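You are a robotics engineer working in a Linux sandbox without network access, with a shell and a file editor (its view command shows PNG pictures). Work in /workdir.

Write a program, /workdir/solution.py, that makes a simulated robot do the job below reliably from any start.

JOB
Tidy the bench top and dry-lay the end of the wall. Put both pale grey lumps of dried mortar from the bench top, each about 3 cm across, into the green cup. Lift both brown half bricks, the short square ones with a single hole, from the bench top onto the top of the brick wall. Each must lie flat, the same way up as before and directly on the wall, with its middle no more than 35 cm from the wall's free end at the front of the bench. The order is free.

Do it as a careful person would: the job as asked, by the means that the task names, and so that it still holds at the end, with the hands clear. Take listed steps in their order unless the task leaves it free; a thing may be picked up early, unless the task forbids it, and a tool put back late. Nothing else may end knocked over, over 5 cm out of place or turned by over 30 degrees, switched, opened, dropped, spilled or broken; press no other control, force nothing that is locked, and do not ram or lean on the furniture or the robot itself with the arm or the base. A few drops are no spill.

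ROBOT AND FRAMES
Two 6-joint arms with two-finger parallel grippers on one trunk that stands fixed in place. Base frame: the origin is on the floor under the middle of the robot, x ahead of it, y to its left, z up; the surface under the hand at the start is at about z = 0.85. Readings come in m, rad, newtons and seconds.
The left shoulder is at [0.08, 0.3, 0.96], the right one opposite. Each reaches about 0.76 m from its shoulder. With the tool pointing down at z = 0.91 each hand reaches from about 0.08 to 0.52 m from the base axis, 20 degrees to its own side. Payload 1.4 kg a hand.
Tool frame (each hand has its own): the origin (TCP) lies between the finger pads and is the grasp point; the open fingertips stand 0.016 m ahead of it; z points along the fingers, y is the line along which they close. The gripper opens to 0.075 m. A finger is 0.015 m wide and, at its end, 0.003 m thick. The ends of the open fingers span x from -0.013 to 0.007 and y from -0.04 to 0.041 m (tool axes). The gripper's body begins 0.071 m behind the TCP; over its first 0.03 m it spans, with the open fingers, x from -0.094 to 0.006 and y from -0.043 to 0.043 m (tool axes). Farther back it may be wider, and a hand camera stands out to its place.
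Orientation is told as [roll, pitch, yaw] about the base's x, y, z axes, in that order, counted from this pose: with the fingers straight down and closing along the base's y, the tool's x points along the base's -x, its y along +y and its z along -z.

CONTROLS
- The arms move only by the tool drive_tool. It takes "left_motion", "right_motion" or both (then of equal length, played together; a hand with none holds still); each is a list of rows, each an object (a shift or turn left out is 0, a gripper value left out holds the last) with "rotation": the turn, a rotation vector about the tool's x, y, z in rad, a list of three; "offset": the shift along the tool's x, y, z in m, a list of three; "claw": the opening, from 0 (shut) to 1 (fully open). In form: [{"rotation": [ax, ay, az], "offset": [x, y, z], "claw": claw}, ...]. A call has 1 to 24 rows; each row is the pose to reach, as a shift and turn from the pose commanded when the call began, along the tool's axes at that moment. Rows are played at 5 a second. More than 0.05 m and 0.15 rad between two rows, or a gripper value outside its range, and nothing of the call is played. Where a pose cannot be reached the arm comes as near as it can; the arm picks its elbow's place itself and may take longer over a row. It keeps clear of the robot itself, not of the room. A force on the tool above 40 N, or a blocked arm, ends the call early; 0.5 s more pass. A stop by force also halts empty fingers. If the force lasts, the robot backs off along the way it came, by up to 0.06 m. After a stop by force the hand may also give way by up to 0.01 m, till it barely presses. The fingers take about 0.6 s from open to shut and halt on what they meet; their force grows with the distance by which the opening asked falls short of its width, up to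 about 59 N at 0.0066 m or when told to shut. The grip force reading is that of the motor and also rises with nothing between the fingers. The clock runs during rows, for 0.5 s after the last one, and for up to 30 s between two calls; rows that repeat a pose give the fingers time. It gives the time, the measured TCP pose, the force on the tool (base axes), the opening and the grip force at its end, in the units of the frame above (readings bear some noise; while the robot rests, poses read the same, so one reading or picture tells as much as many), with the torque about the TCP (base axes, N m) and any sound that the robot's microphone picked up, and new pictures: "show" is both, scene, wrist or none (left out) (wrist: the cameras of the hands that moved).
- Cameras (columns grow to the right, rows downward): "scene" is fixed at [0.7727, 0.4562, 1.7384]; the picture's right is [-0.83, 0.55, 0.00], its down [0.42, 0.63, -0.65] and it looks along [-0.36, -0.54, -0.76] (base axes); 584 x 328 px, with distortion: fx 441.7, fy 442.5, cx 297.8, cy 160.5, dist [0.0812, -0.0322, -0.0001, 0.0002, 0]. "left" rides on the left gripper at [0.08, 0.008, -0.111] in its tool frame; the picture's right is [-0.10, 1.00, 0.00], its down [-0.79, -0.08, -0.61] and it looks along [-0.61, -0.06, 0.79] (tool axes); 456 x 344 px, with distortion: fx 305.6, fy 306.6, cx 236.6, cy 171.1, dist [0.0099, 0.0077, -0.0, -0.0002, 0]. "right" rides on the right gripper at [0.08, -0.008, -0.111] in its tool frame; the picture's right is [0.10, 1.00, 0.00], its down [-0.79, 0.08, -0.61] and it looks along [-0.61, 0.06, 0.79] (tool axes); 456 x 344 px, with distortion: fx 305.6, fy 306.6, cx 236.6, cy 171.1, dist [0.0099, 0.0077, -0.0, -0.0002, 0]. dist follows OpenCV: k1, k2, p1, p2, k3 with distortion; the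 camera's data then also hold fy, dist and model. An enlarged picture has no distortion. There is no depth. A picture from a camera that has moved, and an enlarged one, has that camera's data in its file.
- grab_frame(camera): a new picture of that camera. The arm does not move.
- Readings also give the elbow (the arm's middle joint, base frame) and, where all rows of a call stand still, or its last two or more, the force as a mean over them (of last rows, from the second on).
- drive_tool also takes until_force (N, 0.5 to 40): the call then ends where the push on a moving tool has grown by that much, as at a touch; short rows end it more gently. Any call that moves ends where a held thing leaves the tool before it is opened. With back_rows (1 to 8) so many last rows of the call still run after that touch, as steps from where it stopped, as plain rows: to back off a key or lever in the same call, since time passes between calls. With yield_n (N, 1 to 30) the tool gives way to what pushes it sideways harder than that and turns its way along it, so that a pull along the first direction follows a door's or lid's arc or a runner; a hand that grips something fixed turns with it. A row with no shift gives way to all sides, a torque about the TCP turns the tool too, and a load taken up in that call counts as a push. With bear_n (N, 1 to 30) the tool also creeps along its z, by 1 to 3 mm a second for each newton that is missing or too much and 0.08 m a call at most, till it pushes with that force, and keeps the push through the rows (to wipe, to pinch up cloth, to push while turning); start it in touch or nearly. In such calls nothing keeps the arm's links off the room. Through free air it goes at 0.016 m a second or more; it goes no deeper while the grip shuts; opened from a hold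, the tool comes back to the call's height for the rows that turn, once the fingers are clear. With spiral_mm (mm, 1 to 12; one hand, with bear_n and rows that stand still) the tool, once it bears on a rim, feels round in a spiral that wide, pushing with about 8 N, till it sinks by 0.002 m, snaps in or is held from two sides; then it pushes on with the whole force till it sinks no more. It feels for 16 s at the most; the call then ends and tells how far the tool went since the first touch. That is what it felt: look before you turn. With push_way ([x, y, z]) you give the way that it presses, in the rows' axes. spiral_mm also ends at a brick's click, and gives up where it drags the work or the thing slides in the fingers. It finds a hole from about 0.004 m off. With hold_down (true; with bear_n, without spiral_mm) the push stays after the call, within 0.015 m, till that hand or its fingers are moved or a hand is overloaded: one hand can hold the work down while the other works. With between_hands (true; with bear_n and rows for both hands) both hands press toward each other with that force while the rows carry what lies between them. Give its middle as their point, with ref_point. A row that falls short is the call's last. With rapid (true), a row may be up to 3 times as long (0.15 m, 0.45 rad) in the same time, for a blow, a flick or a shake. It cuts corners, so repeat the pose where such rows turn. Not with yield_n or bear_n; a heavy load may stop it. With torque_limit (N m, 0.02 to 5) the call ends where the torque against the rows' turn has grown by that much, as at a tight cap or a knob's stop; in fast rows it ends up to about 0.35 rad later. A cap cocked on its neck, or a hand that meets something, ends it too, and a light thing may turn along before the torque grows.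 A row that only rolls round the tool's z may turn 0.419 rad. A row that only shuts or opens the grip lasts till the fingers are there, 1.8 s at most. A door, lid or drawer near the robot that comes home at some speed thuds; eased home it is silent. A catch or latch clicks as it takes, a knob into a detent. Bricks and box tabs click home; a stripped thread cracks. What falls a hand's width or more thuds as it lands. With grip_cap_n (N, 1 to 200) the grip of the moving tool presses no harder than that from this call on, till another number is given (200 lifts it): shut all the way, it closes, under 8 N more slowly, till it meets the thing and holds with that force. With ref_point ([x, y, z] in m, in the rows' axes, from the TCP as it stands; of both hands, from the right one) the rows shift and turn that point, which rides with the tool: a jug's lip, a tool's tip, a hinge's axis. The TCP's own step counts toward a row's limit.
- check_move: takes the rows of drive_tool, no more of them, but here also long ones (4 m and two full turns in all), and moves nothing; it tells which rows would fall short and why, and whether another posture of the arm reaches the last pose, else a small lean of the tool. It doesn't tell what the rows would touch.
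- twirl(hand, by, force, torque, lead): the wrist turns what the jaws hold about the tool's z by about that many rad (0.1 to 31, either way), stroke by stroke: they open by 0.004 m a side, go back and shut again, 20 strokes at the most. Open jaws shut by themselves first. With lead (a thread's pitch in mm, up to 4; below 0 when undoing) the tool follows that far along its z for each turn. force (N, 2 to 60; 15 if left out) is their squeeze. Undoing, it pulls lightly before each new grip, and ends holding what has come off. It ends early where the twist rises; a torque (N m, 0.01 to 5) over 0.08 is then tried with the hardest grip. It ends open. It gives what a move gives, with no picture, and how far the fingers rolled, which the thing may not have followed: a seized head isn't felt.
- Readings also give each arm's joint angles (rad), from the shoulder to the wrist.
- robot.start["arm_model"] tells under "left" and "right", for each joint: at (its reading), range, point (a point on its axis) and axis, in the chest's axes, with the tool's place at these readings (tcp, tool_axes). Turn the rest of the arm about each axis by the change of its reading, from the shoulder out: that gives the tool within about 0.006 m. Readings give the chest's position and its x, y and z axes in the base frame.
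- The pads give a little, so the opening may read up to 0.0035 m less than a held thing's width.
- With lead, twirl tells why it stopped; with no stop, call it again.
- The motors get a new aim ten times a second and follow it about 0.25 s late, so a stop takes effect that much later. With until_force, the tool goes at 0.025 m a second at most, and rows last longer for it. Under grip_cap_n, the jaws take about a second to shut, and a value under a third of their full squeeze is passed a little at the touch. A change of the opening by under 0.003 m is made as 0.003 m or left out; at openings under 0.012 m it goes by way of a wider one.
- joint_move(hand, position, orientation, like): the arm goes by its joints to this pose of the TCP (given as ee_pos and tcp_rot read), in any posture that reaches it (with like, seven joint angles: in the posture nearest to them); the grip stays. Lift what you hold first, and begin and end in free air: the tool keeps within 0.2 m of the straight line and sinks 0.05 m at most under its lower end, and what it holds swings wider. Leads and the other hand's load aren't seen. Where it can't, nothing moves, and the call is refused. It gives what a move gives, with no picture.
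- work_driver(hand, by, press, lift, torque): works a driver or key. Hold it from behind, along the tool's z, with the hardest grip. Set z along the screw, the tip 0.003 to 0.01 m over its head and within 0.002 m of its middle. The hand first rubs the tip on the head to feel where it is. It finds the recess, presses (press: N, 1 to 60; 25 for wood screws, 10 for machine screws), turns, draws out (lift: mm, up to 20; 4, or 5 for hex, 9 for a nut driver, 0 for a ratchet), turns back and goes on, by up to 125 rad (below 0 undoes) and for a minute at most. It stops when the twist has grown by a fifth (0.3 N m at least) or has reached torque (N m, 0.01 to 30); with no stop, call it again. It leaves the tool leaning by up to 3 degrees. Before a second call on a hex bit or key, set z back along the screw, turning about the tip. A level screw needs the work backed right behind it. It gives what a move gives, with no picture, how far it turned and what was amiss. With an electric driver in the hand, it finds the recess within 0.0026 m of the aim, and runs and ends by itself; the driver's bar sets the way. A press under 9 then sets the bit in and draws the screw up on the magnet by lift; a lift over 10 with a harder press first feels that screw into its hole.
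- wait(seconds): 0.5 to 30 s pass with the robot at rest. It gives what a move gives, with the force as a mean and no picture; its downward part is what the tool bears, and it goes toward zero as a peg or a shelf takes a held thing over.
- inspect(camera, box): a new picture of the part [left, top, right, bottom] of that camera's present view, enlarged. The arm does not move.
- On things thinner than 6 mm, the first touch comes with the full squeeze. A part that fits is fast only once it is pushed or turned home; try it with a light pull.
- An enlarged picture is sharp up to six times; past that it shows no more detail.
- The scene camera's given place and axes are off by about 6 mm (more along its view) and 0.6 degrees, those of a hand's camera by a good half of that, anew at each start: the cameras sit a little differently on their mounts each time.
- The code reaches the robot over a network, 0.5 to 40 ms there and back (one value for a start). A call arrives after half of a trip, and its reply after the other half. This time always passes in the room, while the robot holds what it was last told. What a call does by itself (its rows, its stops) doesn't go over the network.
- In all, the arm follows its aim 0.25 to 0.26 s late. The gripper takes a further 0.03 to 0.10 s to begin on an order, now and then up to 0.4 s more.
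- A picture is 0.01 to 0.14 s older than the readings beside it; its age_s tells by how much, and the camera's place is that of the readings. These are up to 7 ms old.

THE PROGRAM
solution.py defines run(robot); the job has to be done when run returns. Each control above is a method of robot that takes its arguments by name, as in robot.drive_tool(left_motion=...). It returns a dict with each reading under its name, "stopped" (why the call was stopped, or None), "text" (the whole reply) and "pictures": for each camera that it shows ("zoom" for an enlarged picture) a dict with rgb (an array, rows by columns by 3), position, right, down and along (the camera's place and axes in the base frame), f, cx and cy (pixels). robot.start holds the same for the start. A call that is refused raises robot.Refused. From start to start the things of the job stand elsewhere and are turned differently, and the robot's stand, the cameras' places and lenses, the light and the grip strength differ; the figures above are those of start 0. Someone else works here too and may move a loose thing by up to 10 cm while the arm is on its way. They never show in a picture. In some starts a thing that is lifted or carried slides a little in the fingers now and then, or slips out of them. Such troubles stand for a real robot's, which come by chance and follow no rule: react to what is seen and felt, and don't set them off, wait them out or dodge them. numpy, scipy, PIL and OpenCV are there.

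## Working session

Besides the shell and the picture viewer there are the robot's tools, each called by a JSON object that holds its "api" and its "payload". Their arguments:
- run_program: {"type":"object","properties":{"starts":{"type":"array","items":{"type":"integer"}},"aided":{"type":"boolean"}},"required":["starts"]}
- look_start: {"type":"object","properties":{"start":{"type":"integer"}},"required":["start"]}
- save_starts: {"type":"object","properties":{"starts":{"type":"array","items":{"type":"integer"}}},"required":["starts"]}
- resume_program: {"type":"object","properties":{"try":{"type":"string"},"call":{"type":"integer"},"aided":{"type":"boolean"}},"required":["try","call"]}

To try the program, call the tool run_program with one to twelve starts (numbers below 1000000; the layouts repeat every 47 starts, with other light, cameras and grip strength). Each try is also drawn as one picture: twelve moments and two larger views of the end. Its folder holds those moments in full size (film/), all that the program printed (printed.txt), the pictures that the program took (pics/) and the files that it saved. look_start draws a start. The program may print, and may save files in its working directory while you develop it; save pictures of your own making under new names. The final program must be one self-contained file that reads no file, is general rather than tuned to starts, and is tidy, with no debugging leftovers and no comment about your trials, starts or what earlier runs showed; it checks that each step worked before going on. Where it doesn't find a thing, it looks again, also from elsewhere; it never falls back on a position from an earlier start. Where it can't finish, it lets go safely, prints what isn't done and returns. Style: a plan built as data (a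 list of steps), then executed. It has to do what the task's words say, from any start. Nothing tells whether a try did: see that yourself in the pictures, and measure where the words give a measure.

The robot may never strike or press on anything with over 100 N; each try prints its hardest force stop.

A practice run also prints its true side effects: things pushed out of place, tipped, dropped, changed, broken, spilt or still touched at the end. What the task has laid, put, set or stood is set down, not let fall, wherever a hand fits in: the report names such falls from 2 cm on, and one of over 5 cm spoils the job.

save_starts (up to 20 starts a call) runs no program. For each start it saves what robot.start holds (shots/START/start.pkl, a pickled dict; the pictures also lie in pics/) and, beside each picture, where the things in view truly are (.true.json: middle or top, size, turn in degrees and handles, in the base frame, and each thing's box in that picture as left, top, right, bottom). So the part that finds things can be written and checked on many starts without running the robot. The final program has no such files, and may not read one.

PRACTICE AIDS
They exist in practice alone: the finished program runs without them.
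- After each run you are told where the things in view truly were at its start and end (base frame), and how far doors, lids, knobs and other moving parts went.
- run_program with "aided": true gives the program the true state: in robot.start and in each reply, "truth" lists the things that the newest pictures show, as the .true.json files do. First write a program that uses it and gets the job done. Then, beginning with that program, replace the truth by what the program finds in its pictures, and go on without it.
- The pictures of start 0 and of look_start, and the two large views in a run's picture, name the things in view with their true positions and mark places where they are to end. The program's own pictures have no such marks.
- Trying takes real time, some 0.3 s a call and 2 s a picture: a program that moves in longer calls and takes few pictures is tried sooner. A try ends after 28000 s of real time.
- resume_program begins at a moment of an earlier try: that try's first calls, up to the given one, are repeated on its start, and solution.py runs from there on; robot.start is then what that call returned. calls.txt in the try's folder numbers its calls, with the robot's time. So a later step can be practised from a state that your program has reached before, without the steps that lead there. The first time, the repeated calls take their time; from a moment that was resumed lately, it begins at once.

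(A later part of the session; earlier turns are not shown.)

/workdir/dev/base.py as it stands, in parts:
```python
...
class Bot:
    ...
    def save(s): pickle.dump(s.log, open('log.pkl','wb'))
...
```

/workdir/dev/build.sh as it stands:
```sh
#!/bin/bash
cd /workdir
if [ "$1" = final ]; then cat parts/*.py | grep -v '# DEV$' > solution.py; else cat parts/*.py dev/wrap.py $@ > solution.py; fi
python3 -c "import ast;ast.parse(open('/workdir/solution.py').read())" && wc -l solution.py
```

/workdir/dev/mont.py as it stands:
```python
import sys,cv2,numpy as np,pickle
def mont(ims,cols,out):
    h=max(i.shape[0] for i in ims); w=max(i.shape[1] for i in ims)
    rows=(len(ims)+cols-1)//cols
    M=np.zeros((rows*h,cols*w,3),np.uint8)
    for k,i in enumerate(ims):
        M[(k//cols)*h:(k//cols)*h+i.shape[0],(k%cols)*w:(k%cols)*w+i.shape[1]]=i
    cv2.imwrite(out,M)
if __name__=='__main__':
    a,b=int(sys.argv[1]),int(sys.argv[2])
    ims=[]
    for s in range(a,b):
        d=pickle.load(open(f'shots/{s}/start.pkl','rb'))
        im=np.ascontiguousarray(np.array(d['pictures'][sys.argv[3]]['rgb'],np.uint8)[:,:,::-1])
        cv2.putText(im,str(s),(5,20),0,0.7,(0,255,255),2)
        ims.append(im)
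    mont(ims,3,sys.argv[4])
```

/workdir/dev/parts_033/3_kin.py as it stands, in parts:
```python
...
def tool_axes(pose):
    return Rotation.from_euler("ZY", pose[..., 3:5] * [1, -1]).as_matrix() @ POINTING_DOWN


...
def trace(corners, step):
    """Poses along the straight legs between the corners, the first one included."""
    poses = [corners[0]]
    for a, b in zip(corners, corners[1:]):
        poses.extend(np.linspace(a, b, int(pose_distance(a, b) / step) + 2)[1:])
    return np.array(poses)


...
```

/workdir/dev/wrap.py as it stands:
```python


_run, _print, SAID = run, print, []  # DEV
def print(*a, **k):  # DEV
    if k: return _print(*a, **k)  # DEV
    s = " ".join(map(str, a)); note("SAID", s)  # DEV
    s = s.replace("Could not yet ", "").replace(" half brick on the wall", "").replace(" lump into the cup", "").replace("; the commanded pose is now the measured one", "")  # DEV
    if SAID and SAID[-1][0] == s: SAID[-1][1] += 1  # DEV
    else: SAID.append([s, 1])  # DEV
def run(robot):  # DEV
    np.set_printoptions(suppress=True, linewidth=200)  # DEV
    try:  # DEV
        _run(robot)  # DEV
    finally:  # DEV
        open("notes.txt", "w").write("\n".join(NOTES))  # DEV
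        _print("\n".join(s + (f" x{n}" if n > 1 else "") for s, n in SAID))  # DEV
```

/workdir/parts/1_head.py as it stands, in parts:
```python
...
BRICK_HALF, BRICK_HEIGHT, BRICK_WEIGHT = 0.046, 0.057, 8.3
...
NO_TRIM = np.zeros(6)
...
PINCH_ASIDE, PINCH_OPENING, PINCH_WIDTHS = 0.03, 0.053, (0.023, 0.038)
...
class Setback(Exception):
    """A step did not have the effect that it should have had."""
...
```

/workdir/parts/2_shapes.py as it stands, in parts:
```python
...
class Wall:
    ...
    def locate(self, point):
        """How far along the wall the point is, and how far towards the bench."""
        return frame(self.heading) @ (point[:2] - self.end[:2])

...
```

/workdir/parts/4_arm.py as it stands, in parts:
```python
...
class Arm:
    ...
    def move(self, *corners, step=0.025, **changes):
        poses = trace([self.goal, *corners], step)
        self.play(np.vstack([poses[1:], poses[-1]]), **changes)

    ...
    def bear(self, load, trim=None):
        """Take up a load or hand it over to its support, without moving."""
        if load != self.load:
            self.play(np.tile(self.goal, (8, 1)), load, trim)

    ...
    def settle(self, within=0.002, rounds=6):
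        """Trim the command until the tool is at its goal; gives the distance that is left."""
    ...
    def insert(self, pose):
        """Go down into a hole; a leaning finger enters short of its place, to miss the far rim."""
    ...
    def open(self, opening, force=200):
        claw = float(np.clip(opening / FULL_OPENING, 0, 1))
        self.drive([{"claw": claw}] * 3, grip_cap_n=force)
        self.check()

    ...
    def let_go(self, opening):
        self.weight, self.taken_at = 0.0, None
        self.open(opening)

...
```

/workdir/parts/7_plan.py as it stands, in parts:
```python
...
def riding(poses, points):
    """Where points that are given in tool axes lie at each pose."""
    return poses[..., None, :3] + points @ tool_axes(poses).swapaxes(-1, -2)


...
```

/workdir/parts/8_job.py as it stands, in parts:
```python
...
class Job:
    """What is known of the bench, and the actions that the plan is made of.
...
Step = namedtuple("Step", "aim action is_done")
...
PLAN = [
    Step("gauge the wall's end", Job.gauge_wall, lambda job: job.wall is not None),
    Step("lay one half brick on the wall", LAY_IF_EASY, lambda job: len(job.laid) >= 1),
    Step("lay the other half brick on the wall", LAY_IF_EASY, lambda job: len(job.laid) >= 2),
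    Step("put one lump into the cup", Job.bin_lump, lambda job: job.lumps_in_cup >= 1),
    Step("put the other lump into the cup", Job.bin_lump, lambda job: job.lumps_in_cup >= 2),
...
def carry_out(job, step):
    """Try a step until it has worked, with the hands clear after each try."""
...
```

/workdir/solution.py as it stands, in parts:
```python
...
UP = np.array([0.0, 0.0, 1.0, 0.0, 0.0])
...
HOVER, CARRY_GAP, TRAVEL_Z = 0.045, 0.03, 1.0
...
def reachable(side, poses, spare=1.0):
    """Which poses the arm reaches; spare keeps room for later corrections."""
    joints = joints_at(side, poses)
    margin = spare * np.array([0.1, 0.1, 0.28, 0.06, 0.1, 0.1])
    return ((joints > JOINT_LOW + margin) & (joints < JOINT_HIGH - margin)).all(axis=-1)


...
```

{"api": "run_program", "payload": {"starts": [202,203,204,206,207,208,209,210,211,212,213,214]}}

```text
start 202: the program ran to its end; ended at 290 s after 209 calls; force stops 0; side effects: none; picture: runs/043_start202/film.png
truly, at the start (base frame, m): mortar dropping middle [0.379, 0.116, 0.86], turned -99.0 degrees; mixing cup middle [0.555, 0.288, 0.893], turned 79.0 degrees; mortar dropping middle [0.456, 0.028, 0.858], turned -141.0 degrees; half brick middle [0.466, -0.231, 0.878], turned -173.0 degrees; brick wall top top [0.5, -0.441, 0.894], turned -90.0 degrees; half brick middle [0.521, -0.083, 0.878], turned -7.0 degrees; mortared block middle [0.709, 0.285, 0.887], turned -88.0 degrees; face brick middle [0.709, 0.54, 0.878], turned -94.0 degrees; concrete block middle [0.709, 0.03, 0.878], turned -87.0 degrees
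truly, at the end (base frame, m): mortar dropping middle [0.58, 0.302, 0.868], turned -46.0 degrees; mixing cup middle [0.556, 0.288, 0.893], turned 78.0 degrees; mortar dropping middle [0.563, 0.286, 0.862], turned -166.0 degrees; half brick middle [0.497, -0.448, 0.922], turned -178.0 degrees; half brick middle [0.377, -0.448, 0.922], turned -88.0 degrees
truly, parts that move: agitator switch turns from -40 (shut) to 40 (open) degrees: -40 at the start, -40 to -40 on the way, -40 at the end; emergency stop slides from 0 (shut) to 8 (open) mm: 0 at the start, 0 to 0 on the way, 0 at the end
lay the other: the hand's camera does not show the half brick
The job is done.

start 203: the program ran to its end; ended at 271 s after 192 calls; force stops 0; side effects: none; picture: runs/043_start203/film.png
truly, at the start (base frame, m): mortar dropping middle [0.445, 0.097, 0.86], turned -145.0 degrees; mixing cup middle [0.61, 0.204, 0.893], turned 54.0 degrees; mortar dropping middle [0.596, 0.032, 0.858], turned 75.0 degrees; half brick middle [0.528, -0.251, 0.878], turned 93.0 degrees; brick wall top top [0.55, -0.441, 0.894], turned -90.0 degrees; half brick middle [0.6, -0.111, 0.878], turned -108.0 degrees; mortared block middle [0.781, 0.285, 0.887], turned -88.0 degrees
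truly, at the end (base frame, m): mortar dropping middle [0.628, 0.201, 0.864], turned 158.0 degrees; mixing cup middle [0.609, 0.204, 0.893], turned 56.0 degrees; mortar dropping middle [0.604, 0.223, 0.862], turned 3.0 degrees; half brick middle [0.532, -0.433, 0.922], turned 90.0 degrees; half brick middle [0.409, -0.434, 0.922], turned -88.0 degrees
The job is done.

start 204: the program ran to its end; ended at 257 s after 179 calls; force stops 0; side effects: none; picture: runs/043_start204/film.png
truly, at the start (base frame, m): mortar dropping middle [0.366, -0.07, 0.86], turned -169.0 degrees; mixing cup middle [0.38, 0.142, 0.893], turned -99.0 degrees; mortar dropping middle [0.507, 0.128, 0.858], turned -131.0 degrees; half brick middle [0.378, -0.178, 0.878], turned 148.0 degrees; brick wall top top [0.5, -0.441, 0.894], turned -90.0 degrees; half brick middle [0.455, -0.044, 0.878], turned -88.0 degrees; mortared block middle [0.607, 0.285, 0.887], turned -88.0 degrees; face brick middle [0.607, 0.54, 0.878], turned -94.0 degrees; concrete block middle [0.607, 0.03, 0.878], turned -87.0 degrees
truly, at the end (base frame, m): mortar dropping middle [0.373, 0.147, 0.864], turned -72.0 degrees; mixing cup middle [0.379, 0.141, 0.893], turned -98.0 degrees; mortar dropping middle [0.373, 0.142, 0.879], turned -156.0 degrees; half brick middle [0.487, -0.448, 0.922], turned 90.0 degrees; half brick middle [0.369, -0.445, 0.922], turned -90.0 degrees
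The job is done.

start 206: the program ran to its end; ended at 367 s after 251 calls; force stops 0; side effects: none; picture: runs/043_start206/film.png
truly, at the start (base frame, m): mortar dropping middle [0.445, 0.082, 0.86], turned 36.0 degrees; mixing cup middle [0.454, 0.263, 0.893], turned -117.0 degrees; mortar dropping middle [0.523, 0.03, 0.858], turned -17.0 degrees; half brick middle [0.451, -0.242, 0.878], turned 74.0 degrees; brick wall top top [0.5, -0.441, 0.894], turned -90.0 degrees; half brick middle [0.468, -0.075, 0.878], turned -95.0 degrees; mortared block middle [0.699, 0.285, 0.887], turned -88.0 degrees
truly, at the end (base frame, m): mortar dropping middle [0.447, 0.264, 0.864], turned 13.0 degrees; mixing cup middle [0.451, 0.263, 0.893], turned -121.0 degrees; mortar dropping middle [0.469, 0.25, 0.861], turned 26.0 degrees; half brick middle [0.493, -0.446, 0.922], turned 90.0 degrees; half brick middle [0.374, -0.443, 0.922], turned -89.0 degrees
lay one: it is no longer where it was mapped
put the other: stopped in row 7 (left hand): the held thing left the tool
put the other: no view shows any lumps that could be tried x2
Not done: put the other

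start 207: the program ran to its end; ended at 250 s after 186 calls; force stops 0; side effects: none; picture: runs/043_start207/film.png
truly, at the start (base frame, m): mortar dropping middle [0.449, -0.006, 0.86], turned 86.0 degrees; mixing cup middle [0.511, 0.281, 0.893], turned 102.0 degrees; mortar dropping middle [0.492, 0.14, 0.858], turned -88.0 degrees; half brick middle [0.505, -0.197, 0.878], turned -74.0 degrees; half brick middle [0.553, -0.037, 0.878], turned 27.0 degrees; mortared block middle [0.718, 0.335, 0.887], turned -88.0 degrees; concrete block middle [0.718, 0.08, 0.878], turned -87.0 degrees
truly, at the end (base frame, m): mortar dropping middle [0.509, 0.278, 0.864], turned 177.0 degrees; mixing cup middle [0.509, 0.281, 0.893], turned 104.0 degrees; mortar dropping middle [0.534, 0.296, 0.862], turned -84.0 degrees; half brick middle [0.487, -0.387, 0.922], turned -91.0 degrees; half brick middle [0.368, -0.389, 0.922], turned 0.0 degrees
The job is done.

start 208: the program ran to its end; ended at 280 s after 199 calls; force stops 0; side effects: none; picture: runs/043_start208/film.png
truly, at the start (base frame, m): mortar dropping middle [0.451, -0.015, 0.86], turned 89.0 degrees; mixing cup middle [0.416, 0.175, 0.893], turned 98.0 degrees; mortar dropping middle [0.586, 0.096, 0.858], turned -41.0 degrees; half brick middle [0.572, -0.202, 0.878], turned -141.0 degrees; brick wall top top [0.55, -0.391, 0.894], turned -90.0 degrees; half brick middle [0.582, -0.058, 0.878], turned -111.0 degrees; mortared block middle [0.715, 0.293, 0.887], turned -88.0 degrees; face brick middle [0.715, 0.548, 0.878], turned -94.0 degrees; concrete block middle [0.715, 0.038, 0.878], turned -87.0 degrees
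truly, at the end (base frame, m): mortar dropping middle [0.418, 0.174, 0.864], turned 122.0 degrees; mixing cup middle [0.417, 0.175, 0.893], turned 96.0 degrees; mortar dropping middle [0.388, 0.173, 0.861], turned -93.0 degrees; half brick middle [0.53, -0.388, 0.922], turned 179.0 degrees; half brick middle [0.411, -0.386, 0.922], turned -180.0 degrees
The job is done.

start 209: the program ran to its end; ended at 259 s after 187 calls; force stops 0; side effects: none; picture: runs/043_start209/film.png
truly, at the start (base frame, m): mortar dropping middle [0.383, 0.043, 0.86], turned -65.0 degrees; mixing cup middle [0.474, 0.247, 0.893], turned -74.0 degrees; mortar dropping middle [0.432, 0.095, 0.858], turned 148.0 degrees; half brick middle [0.526, -0.195, 0.878], turned -56.0 degrees; brick wall top top [0.5, -0.391, 0.894], turned -90.0 degrees; half brick middle [0.513, -0.046, 0.878], turned 99.0 degrees; concrete block middle [0.665, 0.046, 0.878], turned -87.0 degrees; face brick middle [0.665, 0.556, 0.878], turned -94.0 degrees
truly, at the end (base frame, m): mortar dropping middle [0.472, 0.248, 0.864], turned 2.0 degrees; mixing cup middle [0.474, 0.247, 0.893], turned -74.0 degrees; mortar dropping middle [0.477, 0.244, 0.878], turned 171.0 degrees; half brick middle [0.497, -0.401, 0.922], turned -91.0 degrees; half brick middle [0.381, -0.397, 0.922], turned 89.0 degrees
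The job is done.

start 210: the program ran to its end; ended at 295 s after 217 calls; force stops 0; side effects: none; picture: runs/043_start210/film.png
truly, at the start (base frame, m): mortar dropping middle [0.399, -0.06, 0.86], turned -178.0 degrees; mixing cup middle [0.485, 0.31, 0.893], turned 7.0 degrees; mortar dropping middle [0.527, 0.178, 0.858], turned -94.0 degrees; half brick middle [0.509, -0.275, 0.878], turned 95.0 degrees; brick wall top top [0.5, -0.441, 0.894], turned -90.0 degrees; half brick middle [0.558, -0.046, 0.878], turned 142.0 degrees; mortared block middle [0.694, 0.285, 0.887], turned -88.0 degrees; concrete block middle [0.694, 0.03, 0.878], turned -87.0 degrees
truly, at the end (base frame, m): mortar dropping middle [0.483, 0.313, 0.864], turned -167.0 degrees; mixing cup middle [0.484, 0.311, 0.893], turned 7.0 degrees; mortar dropping middle [0.455, 0.313, 0.861], turned -102.0 degrees; half brick middle [0.49, -0.444, 0.922], turned 93.0 degrees; half brick middle [0.37, -0.443, 0.922], turned 92.0 degrees
truly, parts that move: emergency stop slides from 0 (shut) to 8 (open) mm: 0 at the start, 0 to 0 on the way, 0 at the end
lay the other: stopped in row 7 (right hand): the held thing left the tool
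The job is done.

start 211: the program ran to its end; ended at 319 s after 229 calls; force stops 0; side effects: none; picture: runs/043_start211/film.png
truly, at the start (base frame, m): mortar dropping middle [0.459, 0.014, 0.86], turned 158.0 degrees; mixing cup middle [0.431, 0.261, 0.893], turned -102.0 degrees; mortar dropping middle [0.478, 0.078, 0.858], turned -95.0 degrees; half brick middle [0.405, -0.265, 0.878], turned -119.0 degrees; brick wall top top [0.55, -0.441, 0.894], turned -90.0 degrees; half brick middle [0.468, -0.094, 0.878], turned -158.0 degrees; mortared block middle [0.65, 0.285, 0.887], turned -88.0 degrees; face brick middle [0.65, 0.54, 0.878], turned -94.0 degrees; concrete block middle [0.65, 0.03, 0.878], turned -87.0 degrees; brick trowel middle [0.861, 0.066, 0.883], turned -22.0 degrees
truly, at the end (base frame, m): mortar dropping middle [0.417, 0.281, 0.867], turned -112.0 degrees; mixing cup middle [0.432, 0.259, 0.893], turned -99.0 degrees; mortar dropping middle [0.437, 0.258, 0.862], turned 7.0 degrees; half brick middle [0.549, -0.446, 0.922], turned -89.0 degrees; half brick middle [0.437, -0.444, 0.922], turned -179.0 degrees
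lay one: it is no longer where it was mapped
The job is done.

start 212: the program ran to its end; ended at 329 s after 241 calls; force stops 0; side effects: none; picture: runs/043_start212/film.png
truly, at the start (base frame, m): mortar dropping middle [0.543, 0.129, 0.86], turned -94.0 degrees; mixing cup middle [0.567, 0.261, 0.893], turned -3.0 degrees; mortar dropping middle [0.483, 0.179, 0.858], turned -10.0 degrees; half brick middle [0.57, -0.227, 0.878], turned -161.0 degrees; brick wall top top [0.65, -0.391, 0.894], turned -90.0 degrees; half brick middle [0.586, 0.003, 0.878], turned 121.0 degrees; mortared block middle [0.73, 0.335, 0.887], turned -88.0 degrees; concrete block middle [0.73, 0.08, 0.878], turned -87.0 degrees; face brick middle [0.73, 0.59, 0.878], turned -94.0 degrees
truly, at the end (base frame, m): mortar dropping middle [0.572, 0.263, 0.864], turned -35.0 degrees; mixing cup middle [0.559, 0.263, 0.893], turned -2.0 degrees; mortar dropping middle [0.572, 0.255, 0.877], turned -25.0 degrees; half brick middle [0.634, -0.387, 0.922], turned -179.0 degrees; half brick middle [0.512, -0.39, 0.922], turned 91.0 degrees
lay the other: stopped in row 12 (right hand): the held thing left the tool
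The job is done.

start 213: the program ran to its end; ended at 291 s after 215 calls; force stops 0; side effects: none; picture: runs/043_start213/film.png
truly, at the start (base frame, m): mortar dropping middle [0.487, -0.068, 0.86], turned 22.0 degrees; mixing cup middle [0.552, 0.325, 0.893], turned -92.0 degrees; mortar dropping middle [0.576, 0.106, 0.858], turned -108.0 degrees; half brick middle [0.655, -0.196, 0.878], turned -53.0 degrees; brick wall top top [0.65, -0.391, 0.894], turned -90.0 degrees; half brick middle [0.603, -0.041, 0.878], turned -107.0 degrees; mortared block middle [0.739, 0.335, 0.887], turned -88.0 degrees; concrete block middle [0.739, 0.08, 0.878], turned -87.0 degrees
truly, at the end (base frame, m): mortar dropping middle [0.562, 0.325, 0.864], turned 28.0 degrees; mixing cup middle [0.552, 0.325, 0.893], turned -92.0 degrees; mortar dropping middle [0.565, 0.298, 0.861], turned 21.0 degrees; half brick middle [0.629, -0.39, 0.922], turned -89.0 degrees; half brick middle [0.51, -0.388, 0.922], turned -179.0 degrees
The job is done.

start 214: the program ran to its end; ended at 319 s after 222 calls; force stops 0; side effects: none; picture: runs/043_start214/film.png
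truly, at the start (base frame, m): mortar dropping middle [0.471, 0.005, 0.86], turned -87.0 degrees; mixing cup middle [0.509, 0.228, 0.893], turned 177.0 degrees; mortar dropping middle [0.581, 0.128, 0.858], turned 118.0 degrees; half brick middle [0.593, -0.149, 0.878], turned 73.0 degrees; brick wall top top [0.65, -0.391, 0.894], turned -90.0 degrees; half brick middle [0.613, 0.022, 0.878], turned 175.0 degrees; mortared block middle [0.733, 0.335, 0.887], turned -88.0 degrees
truly, at the end (base frame, m): mortar dropping middle [0.509, 0.227, 0.864], turned -97.0 degrees; mixing cup middle [0.509, 0.228, 0.893], turned 178.0 degrees; mortar dropping middle [0.484, 0.242, 0.861], turned 43.0 degrees; half brick middle [0.638, -0.39, 0.922], turned 91.0 degrees; half brick middle [0.508, -0.389, 0.922], turned -177.0 degrees
The job is done.
```

```bash
cd /workdir && n=$(grep -n "SAID Could not yet put the other" runs/043_start206/notes.txt | head -1 | cut -d: -f1); sed -n "$((n-26)),$((n+3))p" runs/043_start206/notes.txt | cut -c1-200
```

```text
    left 2 goal [ 0.5191  0.0411  0.8681 -0.4134  0.35  ] miss [0. 1. 1. 7. 3.] w 0.0624 F [0.7, -1.5, 1.2]  
    left 2 goal [ 0.5191  0.0411  0.8626 -0.4134  0.35  ] miss [-0.  1.  2.  7.  1.] w 0.0624 F [-1.5, 1.7, 1.6]  
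    left 2 goal [ 0.5191  0.0411  0.8571 -0.4134  0.35  ] miss [-1.  1.  7.  7.  1.] w 0.0624 F [2.8, -1.8, 3.6]  
    left 2 goal [ 0.5191  0.0411  0.8516 -0.4134  0.35  ] miss [-1.  1. 12.  7.  3.] w 0.0624 F [5.7, -3.7, 8.7]  
    left 8 goal [ 0.5184  0.0423  0.8639 -0.406   0.353 ] miss [-0. -0.  0.  0.  3.] w 0.0624 F [0.4, -0.1, 2.8]  
close -0.0028 [0.5214 0.0399 0.8562] [ 3.2622 -2.0888  0.    ]
    left 7 goal [ 0.5215  0.0399  0.9093 -0.4134  0.35  ] miss [ 2.  1. -1.  7.  4.] w 0.0624 F [1.2, -1.0, 1.2]  
look []
mount [0.0009 0.0012 0.0051] 2.4274
    left 7 goal [ 0.5224  0.039   0.8763 -0.4134  0.35  ] miss [1. 1. 0. 7. 1.] w 0.0624 F [2.2, -1.4, 1.7]  
    left 2 goal [ 0.5224  0.039   0.8708 -0.4134  0.35  ] miss [ 1.  1. -0.  7.  1.] w 0.0624 F [0.9, 0.0, 1.8]  
    left 2 goal [ 0.5224  0.039   0.8653 -0.4134  0.35  ] miss [ 0.  1.  0.  7. -1.] w 0.0624 F [-1.4, 1.1, 0.1]  
    left 2 goal [ 0.5224  0.039   0.8598 -0.4134  0.35  ] miss [1. 1. 4. 6. 2.] w 0.0624 F [0.1, -0.5, 3.9]  
    left 2 goal [ 0.5224  0.039   0.8543 -0.4134  0.35  ] miss [ 0.  1. 10.  6.  2.] w 0.0624 F [2.4, -2.9, 6.2]  
    left 2 goal [ 0.5224  0.039   0.8488 -0.4134  0.35  ] miss [ 0.  1. 15.  6.  4.] w 0.0624 F [5.5, -3.7, 9.1]  
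    left 8 goal [ 0.5226  0.0402  0.8637 -0.407   0.354 ] miss [ 0. -0.  1.  0.  5.] w 0.0624 F [-1.9, 0.3, 0.9]  
close -0.0028 [0.5231 0.0403 0.8562] [0.5871 0.453  0.    ]
    left 3 goal [ 0.5226  0.0402  0.8637 -0.407   0.354 ] miss [-1.  1.  0. -2. -5.] w 0.0198 F [-0.9, 1.1, 1.3]  
    left 3 goal [ 0.5226  0.0402  0.8637 -0.407   0.354 ] miss [-1.  1.  0. -2. -5.] w 0.0198 F [-0.2, 0.1, 0.9]  
    left 6 goal [ 0.5232  0.0403  0.9093 -0.4134  0.35  ] miss [ 1. -0.  2.  1.  6.] w 0.0198 F [-8.5, 4.0, -2.7]  
    left 15 goal [ 0.4364  0.256   1.     -0.1163  0.1   ] miss [ 3.  0. -3.  4. -2.] w 0.0198 F [4.4, -0.9, 1.7]  
look []
mount [0.0009 0.0012 0.0051] 2.4274
spotted [0.4462 0.2666 0.9349] 0.0 mapped [0.4563 0.2537 0.935 ]
cup room 0.0032 0.016 -0.0
    left 7 goal [ 0.43    0.268   0.9669 -0.0862  0.3   ] miss [ 0. -1. -2. -3. -9.] w 0.0 F [0.3, 0.3, -1.0] stopped in row 7 (left hand): the held thing left the tool; the commanded pose is now the 
SAID Could not yet put the other lump into the cup: stopped in row 7 (left hand): the held thing left the tool; the commanded pose is now the measured one
!!!!! stopped in row 7 (left hand): the held thing left the tool; the commanded pose is now the measured one
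    left 18 goal [0.17 0.47 1.   1.   0.2 ] miss [-1. -1. -1.  2.  6.] w 0.0 F [0.6, -1.2, -0.5]  
===== put the other lump into the cup
```

```bash
cd /workdir && grep -l "right hand): the held thing" runs/*/printed.txt | wc -l; ls runs | wc -l; grep -n "held thing" -B3 runs/031_start113/notes.txt | cut -c1-200 | head; grep -n "left the tool" runs/041_start166/calls.txt runs/031_start113/calls.txt | head; sed -n 36,50p runs/041_start166/calls.txt | cut -c1-150
python3 - <<'E'
from PIL import Image
a=Image.open('/workdir/runs/031_start113/film.png'); print(a.size)
a.crop((0,600,1280,1000)).save('/workdir/dev/m.png')
E
```

```text
30
264
37-    right 2 goal [ 0.4929 -0.1684  0.9039  0.2443  0.4   ] miss [ 2. -0.  1. -3.  7.] w 0.0531 F [-2.5, -1.1, 0.1]  
38-    right 3 goal [ 0.4929 -0.1684  0.9039  0.2443  0.4   ] miss [ 1.  0. -0.  4.  3.] w 0.03 F [-3.3, -1.2, 0.6]  
39-    right 8 goal [ 0.4929 -0.1684  0.9039  0.2443  0.4   ] miss [2. 0. 1. 2. 6.] w 0.03 F [-3.9, -1.0, -7.3]  
40:    right 10 goal [ 0.4929 -0.1684  0.9567  0.2443  0.4   ] miss [ 18.   7.  13.  -1. 106.] w 0.0 F [1.3, 0.8, -2.3] stopped in row 8 (right hand): the held thing left the tool; the commanded pose 
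41:SAID Could not yet lay one half brick on the wall: stopped in row 8 (right hand): the held thing left the tool; the commanded pose is now the measured one
42:!!!!! stopped in row 8 (right hand): the held thing left the tool; the commanded pose is now the measured one
--
111-    right 2 goal [ 0.4922 -0.1647  0.9367  0.1745  0.4   ] miss [ -0.   1.  -5. -11.  -9.] w 0.03 F [2.3, -0.1, -9.6]  
112-    right 6 goal [ 0.4689 -0.1794  0.9781  0.1464  0.4   ] miss [ 1.  6. -6.  1. -7.] w 0.0297 F [9.5, 4.0, -6.0]  
113-    right 2 goal [ 0.4689 -0.1794  0.9781  0.1464  0.4   ] miss [-2.  2. -1. -5. -7.] w 0.0297 F [5.6, 2.1, -6.8]  
36 46.2 s drive_tool
37 47.1 s drive_tool
38 48.8 s drive_tool
39 49.7 s drive_tool
40 51.9 s drive_tool
41 53.4 s wait
42 57.9 s drive_tool
43 58.6 s joint_move
44 58.6 s inspect
45 58.6 s inspect
46 58.6 s inspect
47 58.7 s inspect
48 61.1 s drive_tool
49 65.2 s drive_tool
50 65.2 s grab_frame
(1280, 1000)
```

View /workdir/dev/m.png

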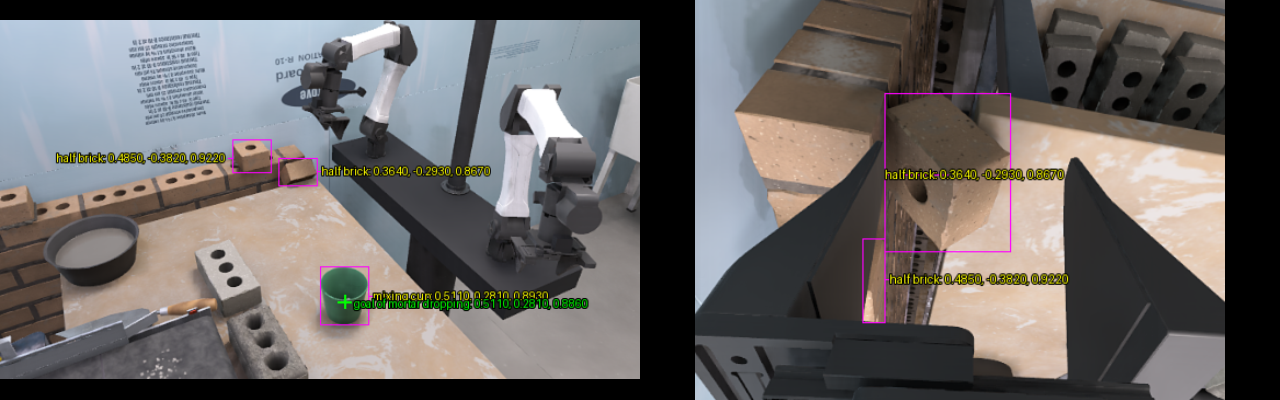

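```bash
cd /workdir && cp -r parts dev/parts_043 && cat > dev/exp_drop.py <<'E'


def drop_carry(self, arm, brick, route):
    take, give = route[0], route[-1]
    arm.insert(take)
    arm.take(PINCH_WIDTHS, weight=BRICK_WEIGHT)
    self.bricks_astray += 1
    arm.bear(BRICK_WEIGHT, NO_TRIM)
    arm.move(route[1], step=0.006)
    arm.settle(0.006, rounds=3)
    poses = trace(route[1:-1], 0.003)
    holes = riding(poses, ((brick.place - take[:3]) @ tool_axes(take))[None])[:, 0]
    asides = np.array([self.wall.locate(h)[1] for h in holes])
    a = ASIDES.pop()
    k = np.argmax(asides < a)
    arm.move(*poses[k::-6][::-1], step=0.02, trim=NO_TRIM)
    arm.settle(0.003, rounds=3)
    _print("drop at", round(a, 3), "along", self.wall.locate(holes[k])[0].round(3))
    with suppress(Setback):
        arm.let_go(PINCH_OPENING)
    arm.bear(0.0)
    raise Setback("dropped")


def _run(robot):
    global ASIDES
    rng = np.random.default_rng(int(np.asarray(robot.start["pictures"]["scene"]["rgb"]).sum()))
    ASIDES = list(rng.permutation([rng.uniform(0.045, 0.08), rng.uniform(0.08, 0.115)]))
    Job.carry_brick = drop_carry
    job = Job(robot)
    carry_out(job, PLAN[0])
    carry_out(job, Step("drop", Job.lay_brick, lambda job: not ASIDES))
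E
dev/build.sh dev/exp_drop.py
```

```text
1502 solution.py
```

{"api": "run_program", "payload": {"starts": [168,169,170,198,200,204], "aided": true}}

```text
start 168: the program ran to its end; ended at 128 s after 94 calls; force stops 0; side effects: half brick tipped; half brick was dropped, not set down; half brick was dropped, not set down; picture: runs/044_start168/film.png
truly, at the start (base frame, m): mortar dropping middle [0.389, -0.1, 0.86], turned 13.0 degrees; mixing cup middle [0.393, 0.137, 0.893], turned 69.0 degrees; mortar dropping middle [0.491, 0.069, 0.858], turned 158.0 degrees; half brick middle [0.517, -0.214, 0.878], turned -133.0 degrees; brick wall top top [0.5, -0.391, 0.894], turned -90.0 degrees; half brick middle [0.506, -0.049, 0.878], turned 5.0 degrees; mortared block middle [0.665, 0.29, 0.887], turned -88.0 degrees; face brick middle [0.665, 0.545, 0.878], turned -94.0 degrees; concrete block middle [0.665, 0.035, 0.878], turned -87.0 degrees
truly, at the end (base frame, m): mortar dropping middle [0.389, -0.1, 0.86], turned 13.0 degrees; mixing cup middle [0.393, 0.137, 0.893], turned 69.0 degrees; mortar dropping middle [0.491, 0.069, 0.858], turned 158.0 degrees; half brick middle [0.465, -0.309, 0.883], turned 180.0 degrees; brick wall top top [0.5, -0.391, 0.894], turned -90.0 degrees; half brick middle [0.437, -0.198, 0.878], turned -10.0 degrees
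drop at 0.047 along 0.184
drop at 0.092 along 0.175
drop: dropped
drop: stopped in row 7 (right hand): the held thing left the tool
drop: dropped

start 169: the program ran to its end; ended at 98 s after 70 calls; force stops 0; side effects: half brick tipped; half brick was dropped, not set down; half brick was dropped, not set down; picture: runs/044_start169/film.png
truly, at the start (base frame, m): mortar dropping middle [0.416, -0.064, 0.86], turned -120.0 degrees; mixing cup middle [0.554, 0.268, 0.893], turned -176.0 degrees; mortar dropping middle [0.507, 0.171, 0.858], turned -178.0 degrees; half brick middle [0.497, -0.187, 0.878], turned -166.0 degrees; brick wall top top [0.55, -0.391, 0.894], turned -90.0 degrees; half brick middle [0.511, -0.059, 0.878], turned 81.0 degrees; mortared block middle [0.715, 0.304, 0.887], turned -88.0 degrees; concrete block middle [0.715, 0.049, 0.878], turned -87.0 degrees; face brick middle [0.715, 0.559, 0.878], turned -94.0 degrees
truly, at the end (base frame, m): mortar dropping middle [0.416, -0.064, 0.86], turned -120.0 degrees; mixing cup middle [0.554, 0.268, 0.893], turned -176.0 degrees; mortar dropping middle [0.507, 0.171, 0.858], turned -178.0 degrees; half brick middle [0.507, -0.307, 0.883], turned 180.0 degrees; brick wall top top [0.55, -0.391, 0.894], turned -90.0 degrees; half brick middle [0.477, -0.204, 0.878], turned 81.0 degrees
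drop at 0.073 along 0.161
drop at 0.095 along 0.17
drop: dropped x2

start 170: the program ran to its end; ended at 95 s after 68 calls; force stops 0; side effects: half brick tipped; half brick was dropped, not set down; picture: runs/044_start170/film.png
truly, at the start (base frame, m): mortar dropping middle [0.464, 0.141, 0.86], turned -177.0 degrees; mixing cup middle [0.397, 0.244, 0.893], turned -21.0 degrees; mortar dropping middle [0.519, 0.07, 0.858], turned 167.0 degrees; half brick middle [0.528, -0.155, 0.878], turned -171.0 degrees; brick wall top top [0.5, -0.391, 0.894], turned -90.0 degrees; half brick middle [0.396, -0.073, 0.878], turned -15.0 degrees; mortared block middle [0.631, 0.335, 0.887], turned -88.0 degrees; concrete block middle [0.631, 0.08, 0.878], turned -87.0 degrees; face brick middle [0.631, 0.59, 0.878], turned -94.0 degrees; jointing iron middle [0.741, 0.657, 0.864], turned 88.0 degrees; brick trowel middle [0.842, 0.116, 0.883], turned -22.0 degrees
truly, at the end (base frame, m): mortar dropping middle [0.464, 0.141, 0.86], turned -177.0 degrees; mixing cup middle [0.397, 0.244, 0.893], turned -21.0 degrees; mortar dropping middle [0.519, 0.07, 0.858], turned 167.0 degrees; half brick middle [0.506, -0.306, 0.883], turned -180.0 degrees; brick wall top top [0.5, -0.391, 0.894], turned -90.0 degrees; half brick middle [0.405, -0.22, 0.878], turned -53.0 degrees
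drop at 0.051 along 0.183
drop at 0.11 along 0.147
drop: dropped x2

start 198: the program ran to its end; ended at 90 s after 63 calls; force stops 0; side effects: half brick was dropped, not set down; picture: runs/044_start198/film.png
truly, at the start (base frame, m): mortar dropping middle [0.412, -0.026, 0.86], turned 149.0 degrees; mixing cup middle [0.424, 0.192, 0.893], turned 2.0 degrees; mortar dropping middle [0.46, -0.032, 0.858], turned -91.0 degrees; half brick middle [0.433, -0.297, 0.878], turned 5.0 degrees; brick wall top top [0.5, -0.491, 0.894], turned -90.0 degrees; half brick middle [0.44, -0.14, 0.878], turned 4.0 degrees; mortared block middle [0.665, 0.197, 0.887], turned -88.0 degrees; face brick middle [0.665, 0.452, 0.878], turned -94.0 degrees; concrete block middle [0.665, -0.058, 0.878], turned -87.0 degrees
truly, at the end (base frame, m): mortar dropping middle [0.412, -0.026, 0.86], turned 149.0 degrees; mixing cup middle [0.424, 0.192, 0.893], turned 2.0 degrees; mortar dropping middle [0.46, -0.032, 0.858], turned -91.0 degrees; half brick middle [0.463, -0.391, 0.87], turned 0.0 degrees; brick wall top top [0.5, -0.491, 0.894], turned -90.0 degrees; half brick middle [0.473, -0.42, 0.935], turned 1.0 degrees
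drop at 0.105 along 0.147
drop at 0.07 along 0.167
drop: dropped x2

start 200: the program ran to its end; ended at 105 s after 79 calls; force stops 0; side effects: half brick tipped; half brick on the floor; half brick on the floor; half brick was dropped, not set down; half brick was dropped, not set down; picture: runs/044_start200/film.png
truly, at the start (base frame, m): mortar dropping middle [0.434, -0.104, 0.86], turned -129.0 degrees; mixing cup middle [0.414, 0.105, 0.893], turned -177.0 degrees; mortar dropping middle [0.553, 0.006, 0.858], turned 2.0 degrees; half brick middle [0.525, -0.239, 0.878], turned 107.0 degrees; brick wall top top [0.55, -0.441, 0.894], turned -90.0 degrees; half brick middle [0.575, -0.091, 0.878], turned 106.0 degrees; mortared block middle [0.715, 0.246, 0.887], turned -88.0 degrees; face brick middle [0.715, 0.501, 0.878], turned -94.0 degrees; concrete block middle [0.715, -0.009, 0.878], turned -87.0 degrees
truly, at the end (base frame, m): mortar dropping middle [0.434, -0.104, 0.86], turned -129.0 degrees; mixing cup middle [0.414, 0.105, 0.893], turned -177.0 degrees; mortar dropping middle [0.553, 0.006, 0.858], turned 2.0 degrees; brick wall top top [0.55, -0.441, 0.894], turned -90.0 degrees; half brick middle [-0.103, -0.276, 0.046], turned 161.0 degrees
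drop at 0.111 along 0.168
drop at 0.067 along 0.181
drop: dropped x2

start 204: the program ran to its end; ended at 212 s after 149 calls; force stops 0; side effects: half brick tipped; half brick was dropped, not set down; picture: runs/044_start204/film.png
truly, at the start (base frame, m): mortar dropping middle [0.366, -0.07, 0.86], turned -169.0 degrees; mixing cup middle [0.38, 0.142, 0.893], turned -99.0 degrees; mortar dropping middle [0.507, 0.128, 0.858], turned -131.0 degrees; half brick middle [0.378, -0.178, 0.878], turned 148.0 degrees; brick wall top top [0.5, -0.441, 0.894], turned -90.0 degrees; half brick middle [0.455, -0.044, 0.878], turned -88.0 degrees; mortared block middle [0.607, 0.285, 0.887], turned -88.0 degrees; face brick middle [0.607, 0.54, 0.878], turned -94.0 degrees; concrete block middle [0.607, 0.03, 0.878], turned -87.0 degrees
truly, at the end (base frame, m): mortar dropping middle [0.366, -0.07, 0.86], turned -169.0 degrees; mixing cup middle [0.38, 0.142, 0.893], turned -99.0 degrees; mortar dropping middle [0.507, 0.128, 0.858], turned -131.0 degrees; half brick middle [0.461, -0.359, 0.883], turned 90.0 degrees; brick wall top top [0.5, -0.441, 0.894], turned -90.0 degrees; half brick middle [0.446, -0.172, 0.878], turned -80.0 degrees
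drop at 0.052 along 0.157
drop: dropped
drop: the hand's camera does not show the half brick x3
```

```bash
cd /workdir && dev/build.sh >/dev/null; python3 - <<'E'
from PIL import Image
S=[168,169,170,198,200,204]
m=Image.new('RGB',(1500,800))
for i,s in enumerate(S):
    a=Image.open(f'/workdir/runs/044_start{s}/film.png')
    m.paste(a.crop((700,600,1200,1000)),((i%3)*500,(i//3)*400))
m.save('/workdir/dev/m.png')
E
for s in 168 169 170 200 204; do echo $s; grep "^look\|SAID" runs/044_start$s/notes.txt | sed "s/('mortar dropping', \[[^]]*\]),\? \?//g; s/('mixing cup', \[[^]]*\]),\? \?//g" | uniq | cut -c1-140; done
```

```text
168
look [('half brick', [0.517, -0.214, 0.878]), ('half brick', [0.506, -0.049, 0.878])]
SAID Could not yet drop: dropped
look [('half brick', [0.466, -0.31, 0.884]), ('half brick', [0.506, -0.049, 0.878])]
SAID Could not yet drop: stopped in row 7 (right hand): the held thing left the tool; the commanded pose is now the measured one
look [('half brick', [0.466, -0.31, 0.884]), ('half brick', [0.503, -0.045, 0.878])]
SAID Could not yet drop: dropped
169
look [('half brick', [0.497, -0.187, 0.878]), ('half brick', [0.511, -0.059, 0.878])]
SAID Could not yet drop: dropped
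look [('half brick', [0.507, -0.307, 0.883]), ('half brick', [0.511, -0.059, 0.878])]
SAID Could not yet drop: dropped
170
look [('half brick', [0.528, -0.155, 0.878]), ('half brick', [0.396, -0.073, 0.878])]
SAID Could not yet drop: dropped
look [('half brick', [0.505, -0.306, 0.883]), ('half brick', [0.396, -0.073, 0.878])]
SAID Could not yet drop: dropped
200
look [('half brick', [0.525, -0.239, 0.878]), ('half brick', [0.575, -0.091, 0.878])]
SAID Could not yet drop: dropped
look [('half brick', [0.516, -0.341, 0.87]), ('half brick', [0.575, -0.091, 0.878])]
SAID Could not yet drop: dropped
204
look [('half brick', [0.378, -0.178, 0.878]), ('half brick', [0.455, -0.044, 0.878])]
SAID Could not yet drop: dropped
look [('half brick', [0.461, -0.359, 0.883]), ('half brick', [0.455, -0.044, 0.878])]
SAID Could not yet drop: the hand's camera does not show the half brick
look [('half brick', [0.461, -0.359, 0.883]), ('half brick', [0.455, -0.044, 0.878])]
SAID Could not yet drop: the hand's camera does not show the half brick
look [('half brick', [0.461, -0.359, 0.883]), ('half brick', [0.455, -0.044, 0.878])]
look [('half brick', [0.461, -0.359, 0.883]), ('half brick', [0.455, -0.095, 0.878])]
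look [('half brick', [0.461, -0.359, 0.883]), ('half brick', [0.444, -0.125, 0.878])]
look [('half brick', [0.461, -0.359, 0.883]), ('half brick', [0.446, -0.172, 0.878])]
SAID Could not yet drop: the hand's camera does not show the half brick
```

View /workdir/dev/m.png

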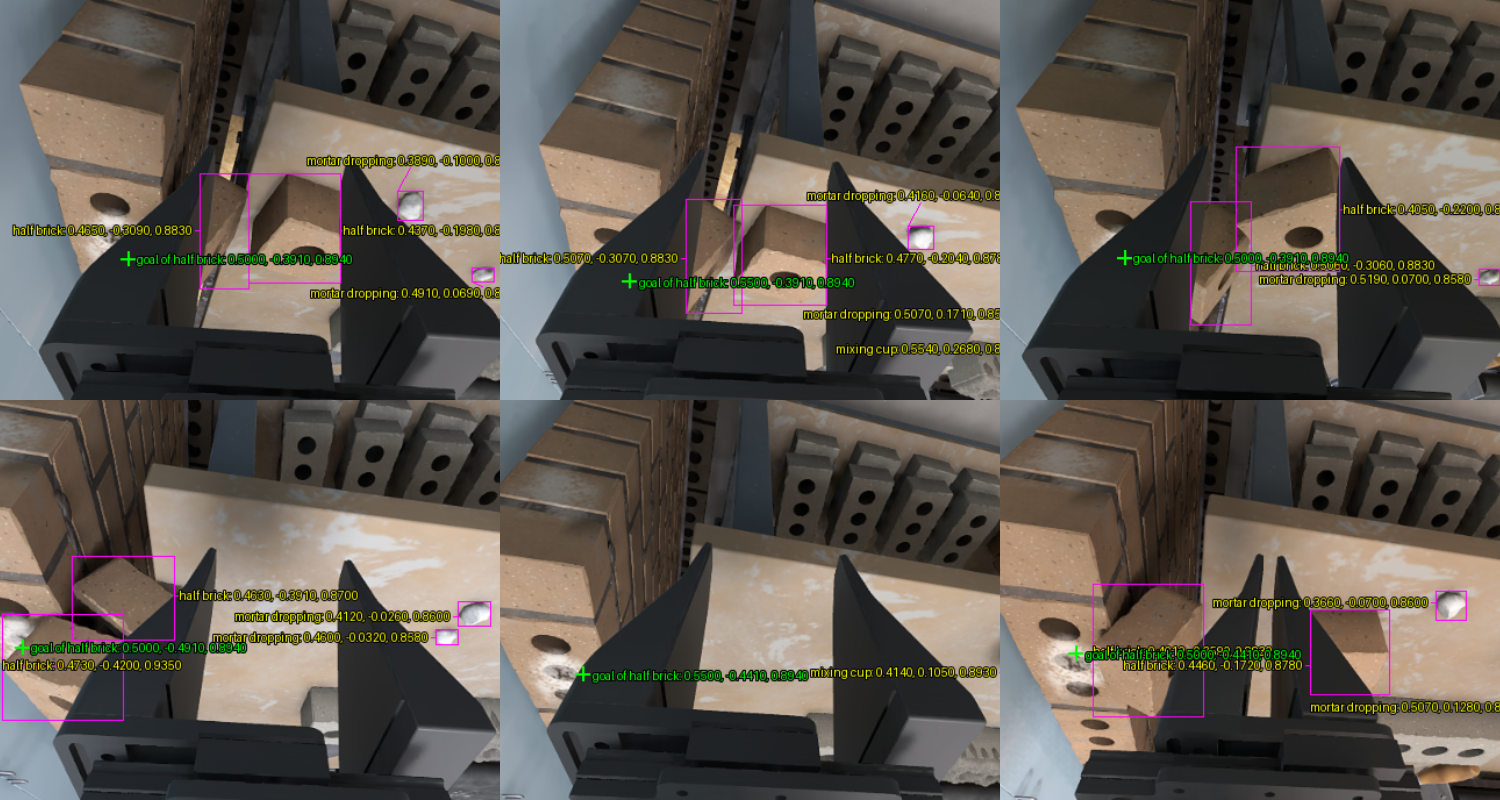

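```bash
cd /workdir && cat dev/ed.py; cat dev/lib.py; cat > dev/r1.py <<'E'
import sys; sys.path.insert(0,'/workdir')
from solution import *
for wy in (-.391,-.491):
  for name,aside,z,tilt in (("A1",.0785,.889,-.8),("A2",.109,.896,1.08)):
    for rel in (.3,.5,.7,.9):
      out=[]
      for spare in (1,.5):
        xs=np.arange(.3,.7,.005)
        p=np.c_[xs,0*xs+wy+aside,0*xs+z,0*xs+np.sign(tilt)*np.pi/2,0*xs+rel-abs(tilt)]
        ok=reachable("right",p,spare)&reachable("right",p+HOVER*UP,.6*spare)
        q=p.copy(); q[:,2]=.975; q[:,4]=rel
        ok2=reachable("right",q,.5*spare)
        out+= [xs[ok][[0,-1]].round(3) if ok.any() else None, xs[ok2][[0,-1]].round(3) if ok2.any() else None]
      print(wy,name,rel,*out)
E
python3 dev/r1.py; for s in 168 169 170 198 200 204; do echo $s $(grep -n "joint_move" runs/044_start$s/calls.txt | cut -d: -f2 | cut -d' ' -f1 | tr '\n' ' '); done
```

```text
def ed(part, *pairs):
    import glob
    p=glob.glob(f'/workdir/parts/{part}_*')[0]; s=open(p).read()
    for a,b in zip(pairs[::2],pairs[1::2]):
        assert s.count(a)==1,(part,s.count(a),a)
        s=s.replace(a,b)
    open(p,'w').write(s)
def cut(part,a,b,new=''):
    import glob
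    p=glob.glob(f'/workdir/parts/{part}_*')[0]; s=open(p).read(); i=s.index(a); j=s.index(b,i); open(p,'w').write(s[:i]+new+s[j:])
import sys,pickle,glob,os; sys.path.insert(0,'/workdir/dev')
from mont import mont
exec(compile(''.join(open(f).read() for f in sorted(glob.glob('/workdir/parts/*.py'))),'sol','exec'))
np.set_printoptions(precision=3,suppress=True,linewidth=170)
def mkview(d):
    v=View.__new__(View); v.__dict__.update(d); v.rgb=v.rgb.astype(np.float32); return v
def dataset():
    for f in sorted(glob.glob('/workdir/runs/*/data.pkl'),key=lambda f:int(f.split('start')[1].split('/')[0])):
        D=pickle.load(open(f,'rb')); D['name']=f.split('start')[1].split('/')[0]
        for v in D['views']: v['v']=mkview(v['view'])
        yield D
def things(D,n): return [t for t in D['truth'] if t['name']==n]
def bgr(x): return np.ascontiguousarray(np.clip(x,0,255).astype(np.uint8)[:,:,::-1])
import json
def picview(f):
    d=json.load(open(f[:-4]+'.json')); d=d.get('camera',d) if isinstance(d.get('camera'),dict) else d; d['rgb']=cv2.imread(f)[:,:,::-1]; return View(d)
def tool_of(v,side='left'):
    s=1 if side=='left' else -1
    C=np.array([[-0.10*s,1,0],[-0.79,-0.08*s,-0.61],[-0.61,-0.06*s,0.79]]); R=v.axes.T@C
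    return v.eye-R@[0.08,0.008*s,-0.111],R
168 2 4 14 39 65 94
169 2 4 14 41 70
170 2 4 14 42 68
198 2 4 14 38 63
200 2 4 14 46 79
204 2 4 14 38 47 56 84 113 140 149
```

```bash
cd /workdir/dev && sed -i '1,2d' r1.py && sed -i '1i from lib import *' r1.py && python3 r1.py; ls ../runs/044_start168/pics | head -70 | tr '\n' ' '; grep -n "wait\|joint_move" ../runs/031_start113/calls.txt | head -12 | tr '\n' ' '
```

```text
-0.391 A1 0.3 [0.3 0.5] [0.3   0.475] [0.3   0.505] [0.3  0.48]
-0.391 A1 0.5 [0.3   0.515] [0.3   0.465] [0.3   0.515] [0.3  0.47]
-0.391 A1 0.7 [0.3  0.52] [0.3   0.435] [0.3   0.525] [0.3   0.445]
-0.391 A1 0.9 [0.3   0.525] None [0.3   0.525] None
-0.391 A2 0.3 [0.3  0.45] [0.3   0.475] [0.3   0.455] [0.3  0.48]
-0.391 A2 0.5 [0.3   0.485] [0.3  0.47] [0.3  0.49] [0.3   0.475]
-0.391 A2 0.7 [0.3 0.5] [0.3   0.445] [0.3   0.505] [0.3  0.45]
-0.391 A2 0.9 [0.3  0.51] None [0.3   0.515] None
-0.491 A1 0.3 [0.3   0.405] [0.3   0.485] [0.3   0.415] [0.3  0.49]
-0.491 A1 0.5 [0.3   0.455] [0.3   0.505] [0.3  0.46] [0.3   0.505]
-0.491 A1 0.7 [0.3   0.485] [0.3   0.515] [0.3  0.49] [0.3  0.52]
-0.491 A1 0.9 [0.3  0.51] [0.3  0.52] [0.3  0.51] [0.3   0.525]
-0.491 A2 0.3 [0.3   0.545] [0.3  0.43] [0.3   0.545] [0.3  0.44]
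-0.491 A2 0.5 [0.3   0.545] None [0.3   0.545] None
-0.491 A2 0.7 [0.3  0.54] None [0.3  0.54] None
-0.491 A2 0.9 [0.3  0.53] None [0.3  0.53] None
000_left.json 000_left.png 000_right.json 000_right.png 000_scene.json 000_scene.png 006_zoom.json 006_zoom.png 007_zoom.json 007_zoom.png 008_zoom.json 008_zoom.png 009_zoom.json 009_zoom.png 012_right.json 012_right.png 014_right.json 014_right.png 018_zoom.json 018_zoom.png 019_zoom.json 019_zoom.png 020_zoom.json 020_zoom.png 021_zoom.json 021_zoom.png 025_right.json 025_right.png 027_right.json 027_right.png 031_right.json 031_right.png 049_zoom.json 049_zoom.png 050_zoom.json 050_zoom.png 051_zoom.json 051_zoom.png 052_zoom.json 052_zoom.png 056_right.json 056_right.png 059_right.json 059_right.png 062_right.json 062_right.png 081_zoom.json 081_zoom.png 082_zoom.json 082_zoom.png 083_zoom.json 083_zoom.png 084_zoom.json 084_zoom.png 088_right.json 088_right.png 091_right.json 091_right.png 094_right.json 094_right.png 2:2 5.3 s joint_move 4:4 9.4 s joint_move 14:14 17.8 s joint_move 38:38 46.6 s wait 40:40 51.1 s joint_move 79:79 108.4 s joint_move 103:103 139.7 s wait 105:105 142.7 s joint_move 125:125 170.1 s wait 127:127 173.1 s joint_move 136:136 181.3 s joint_move 141:141 192.4 s joint_move 
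```

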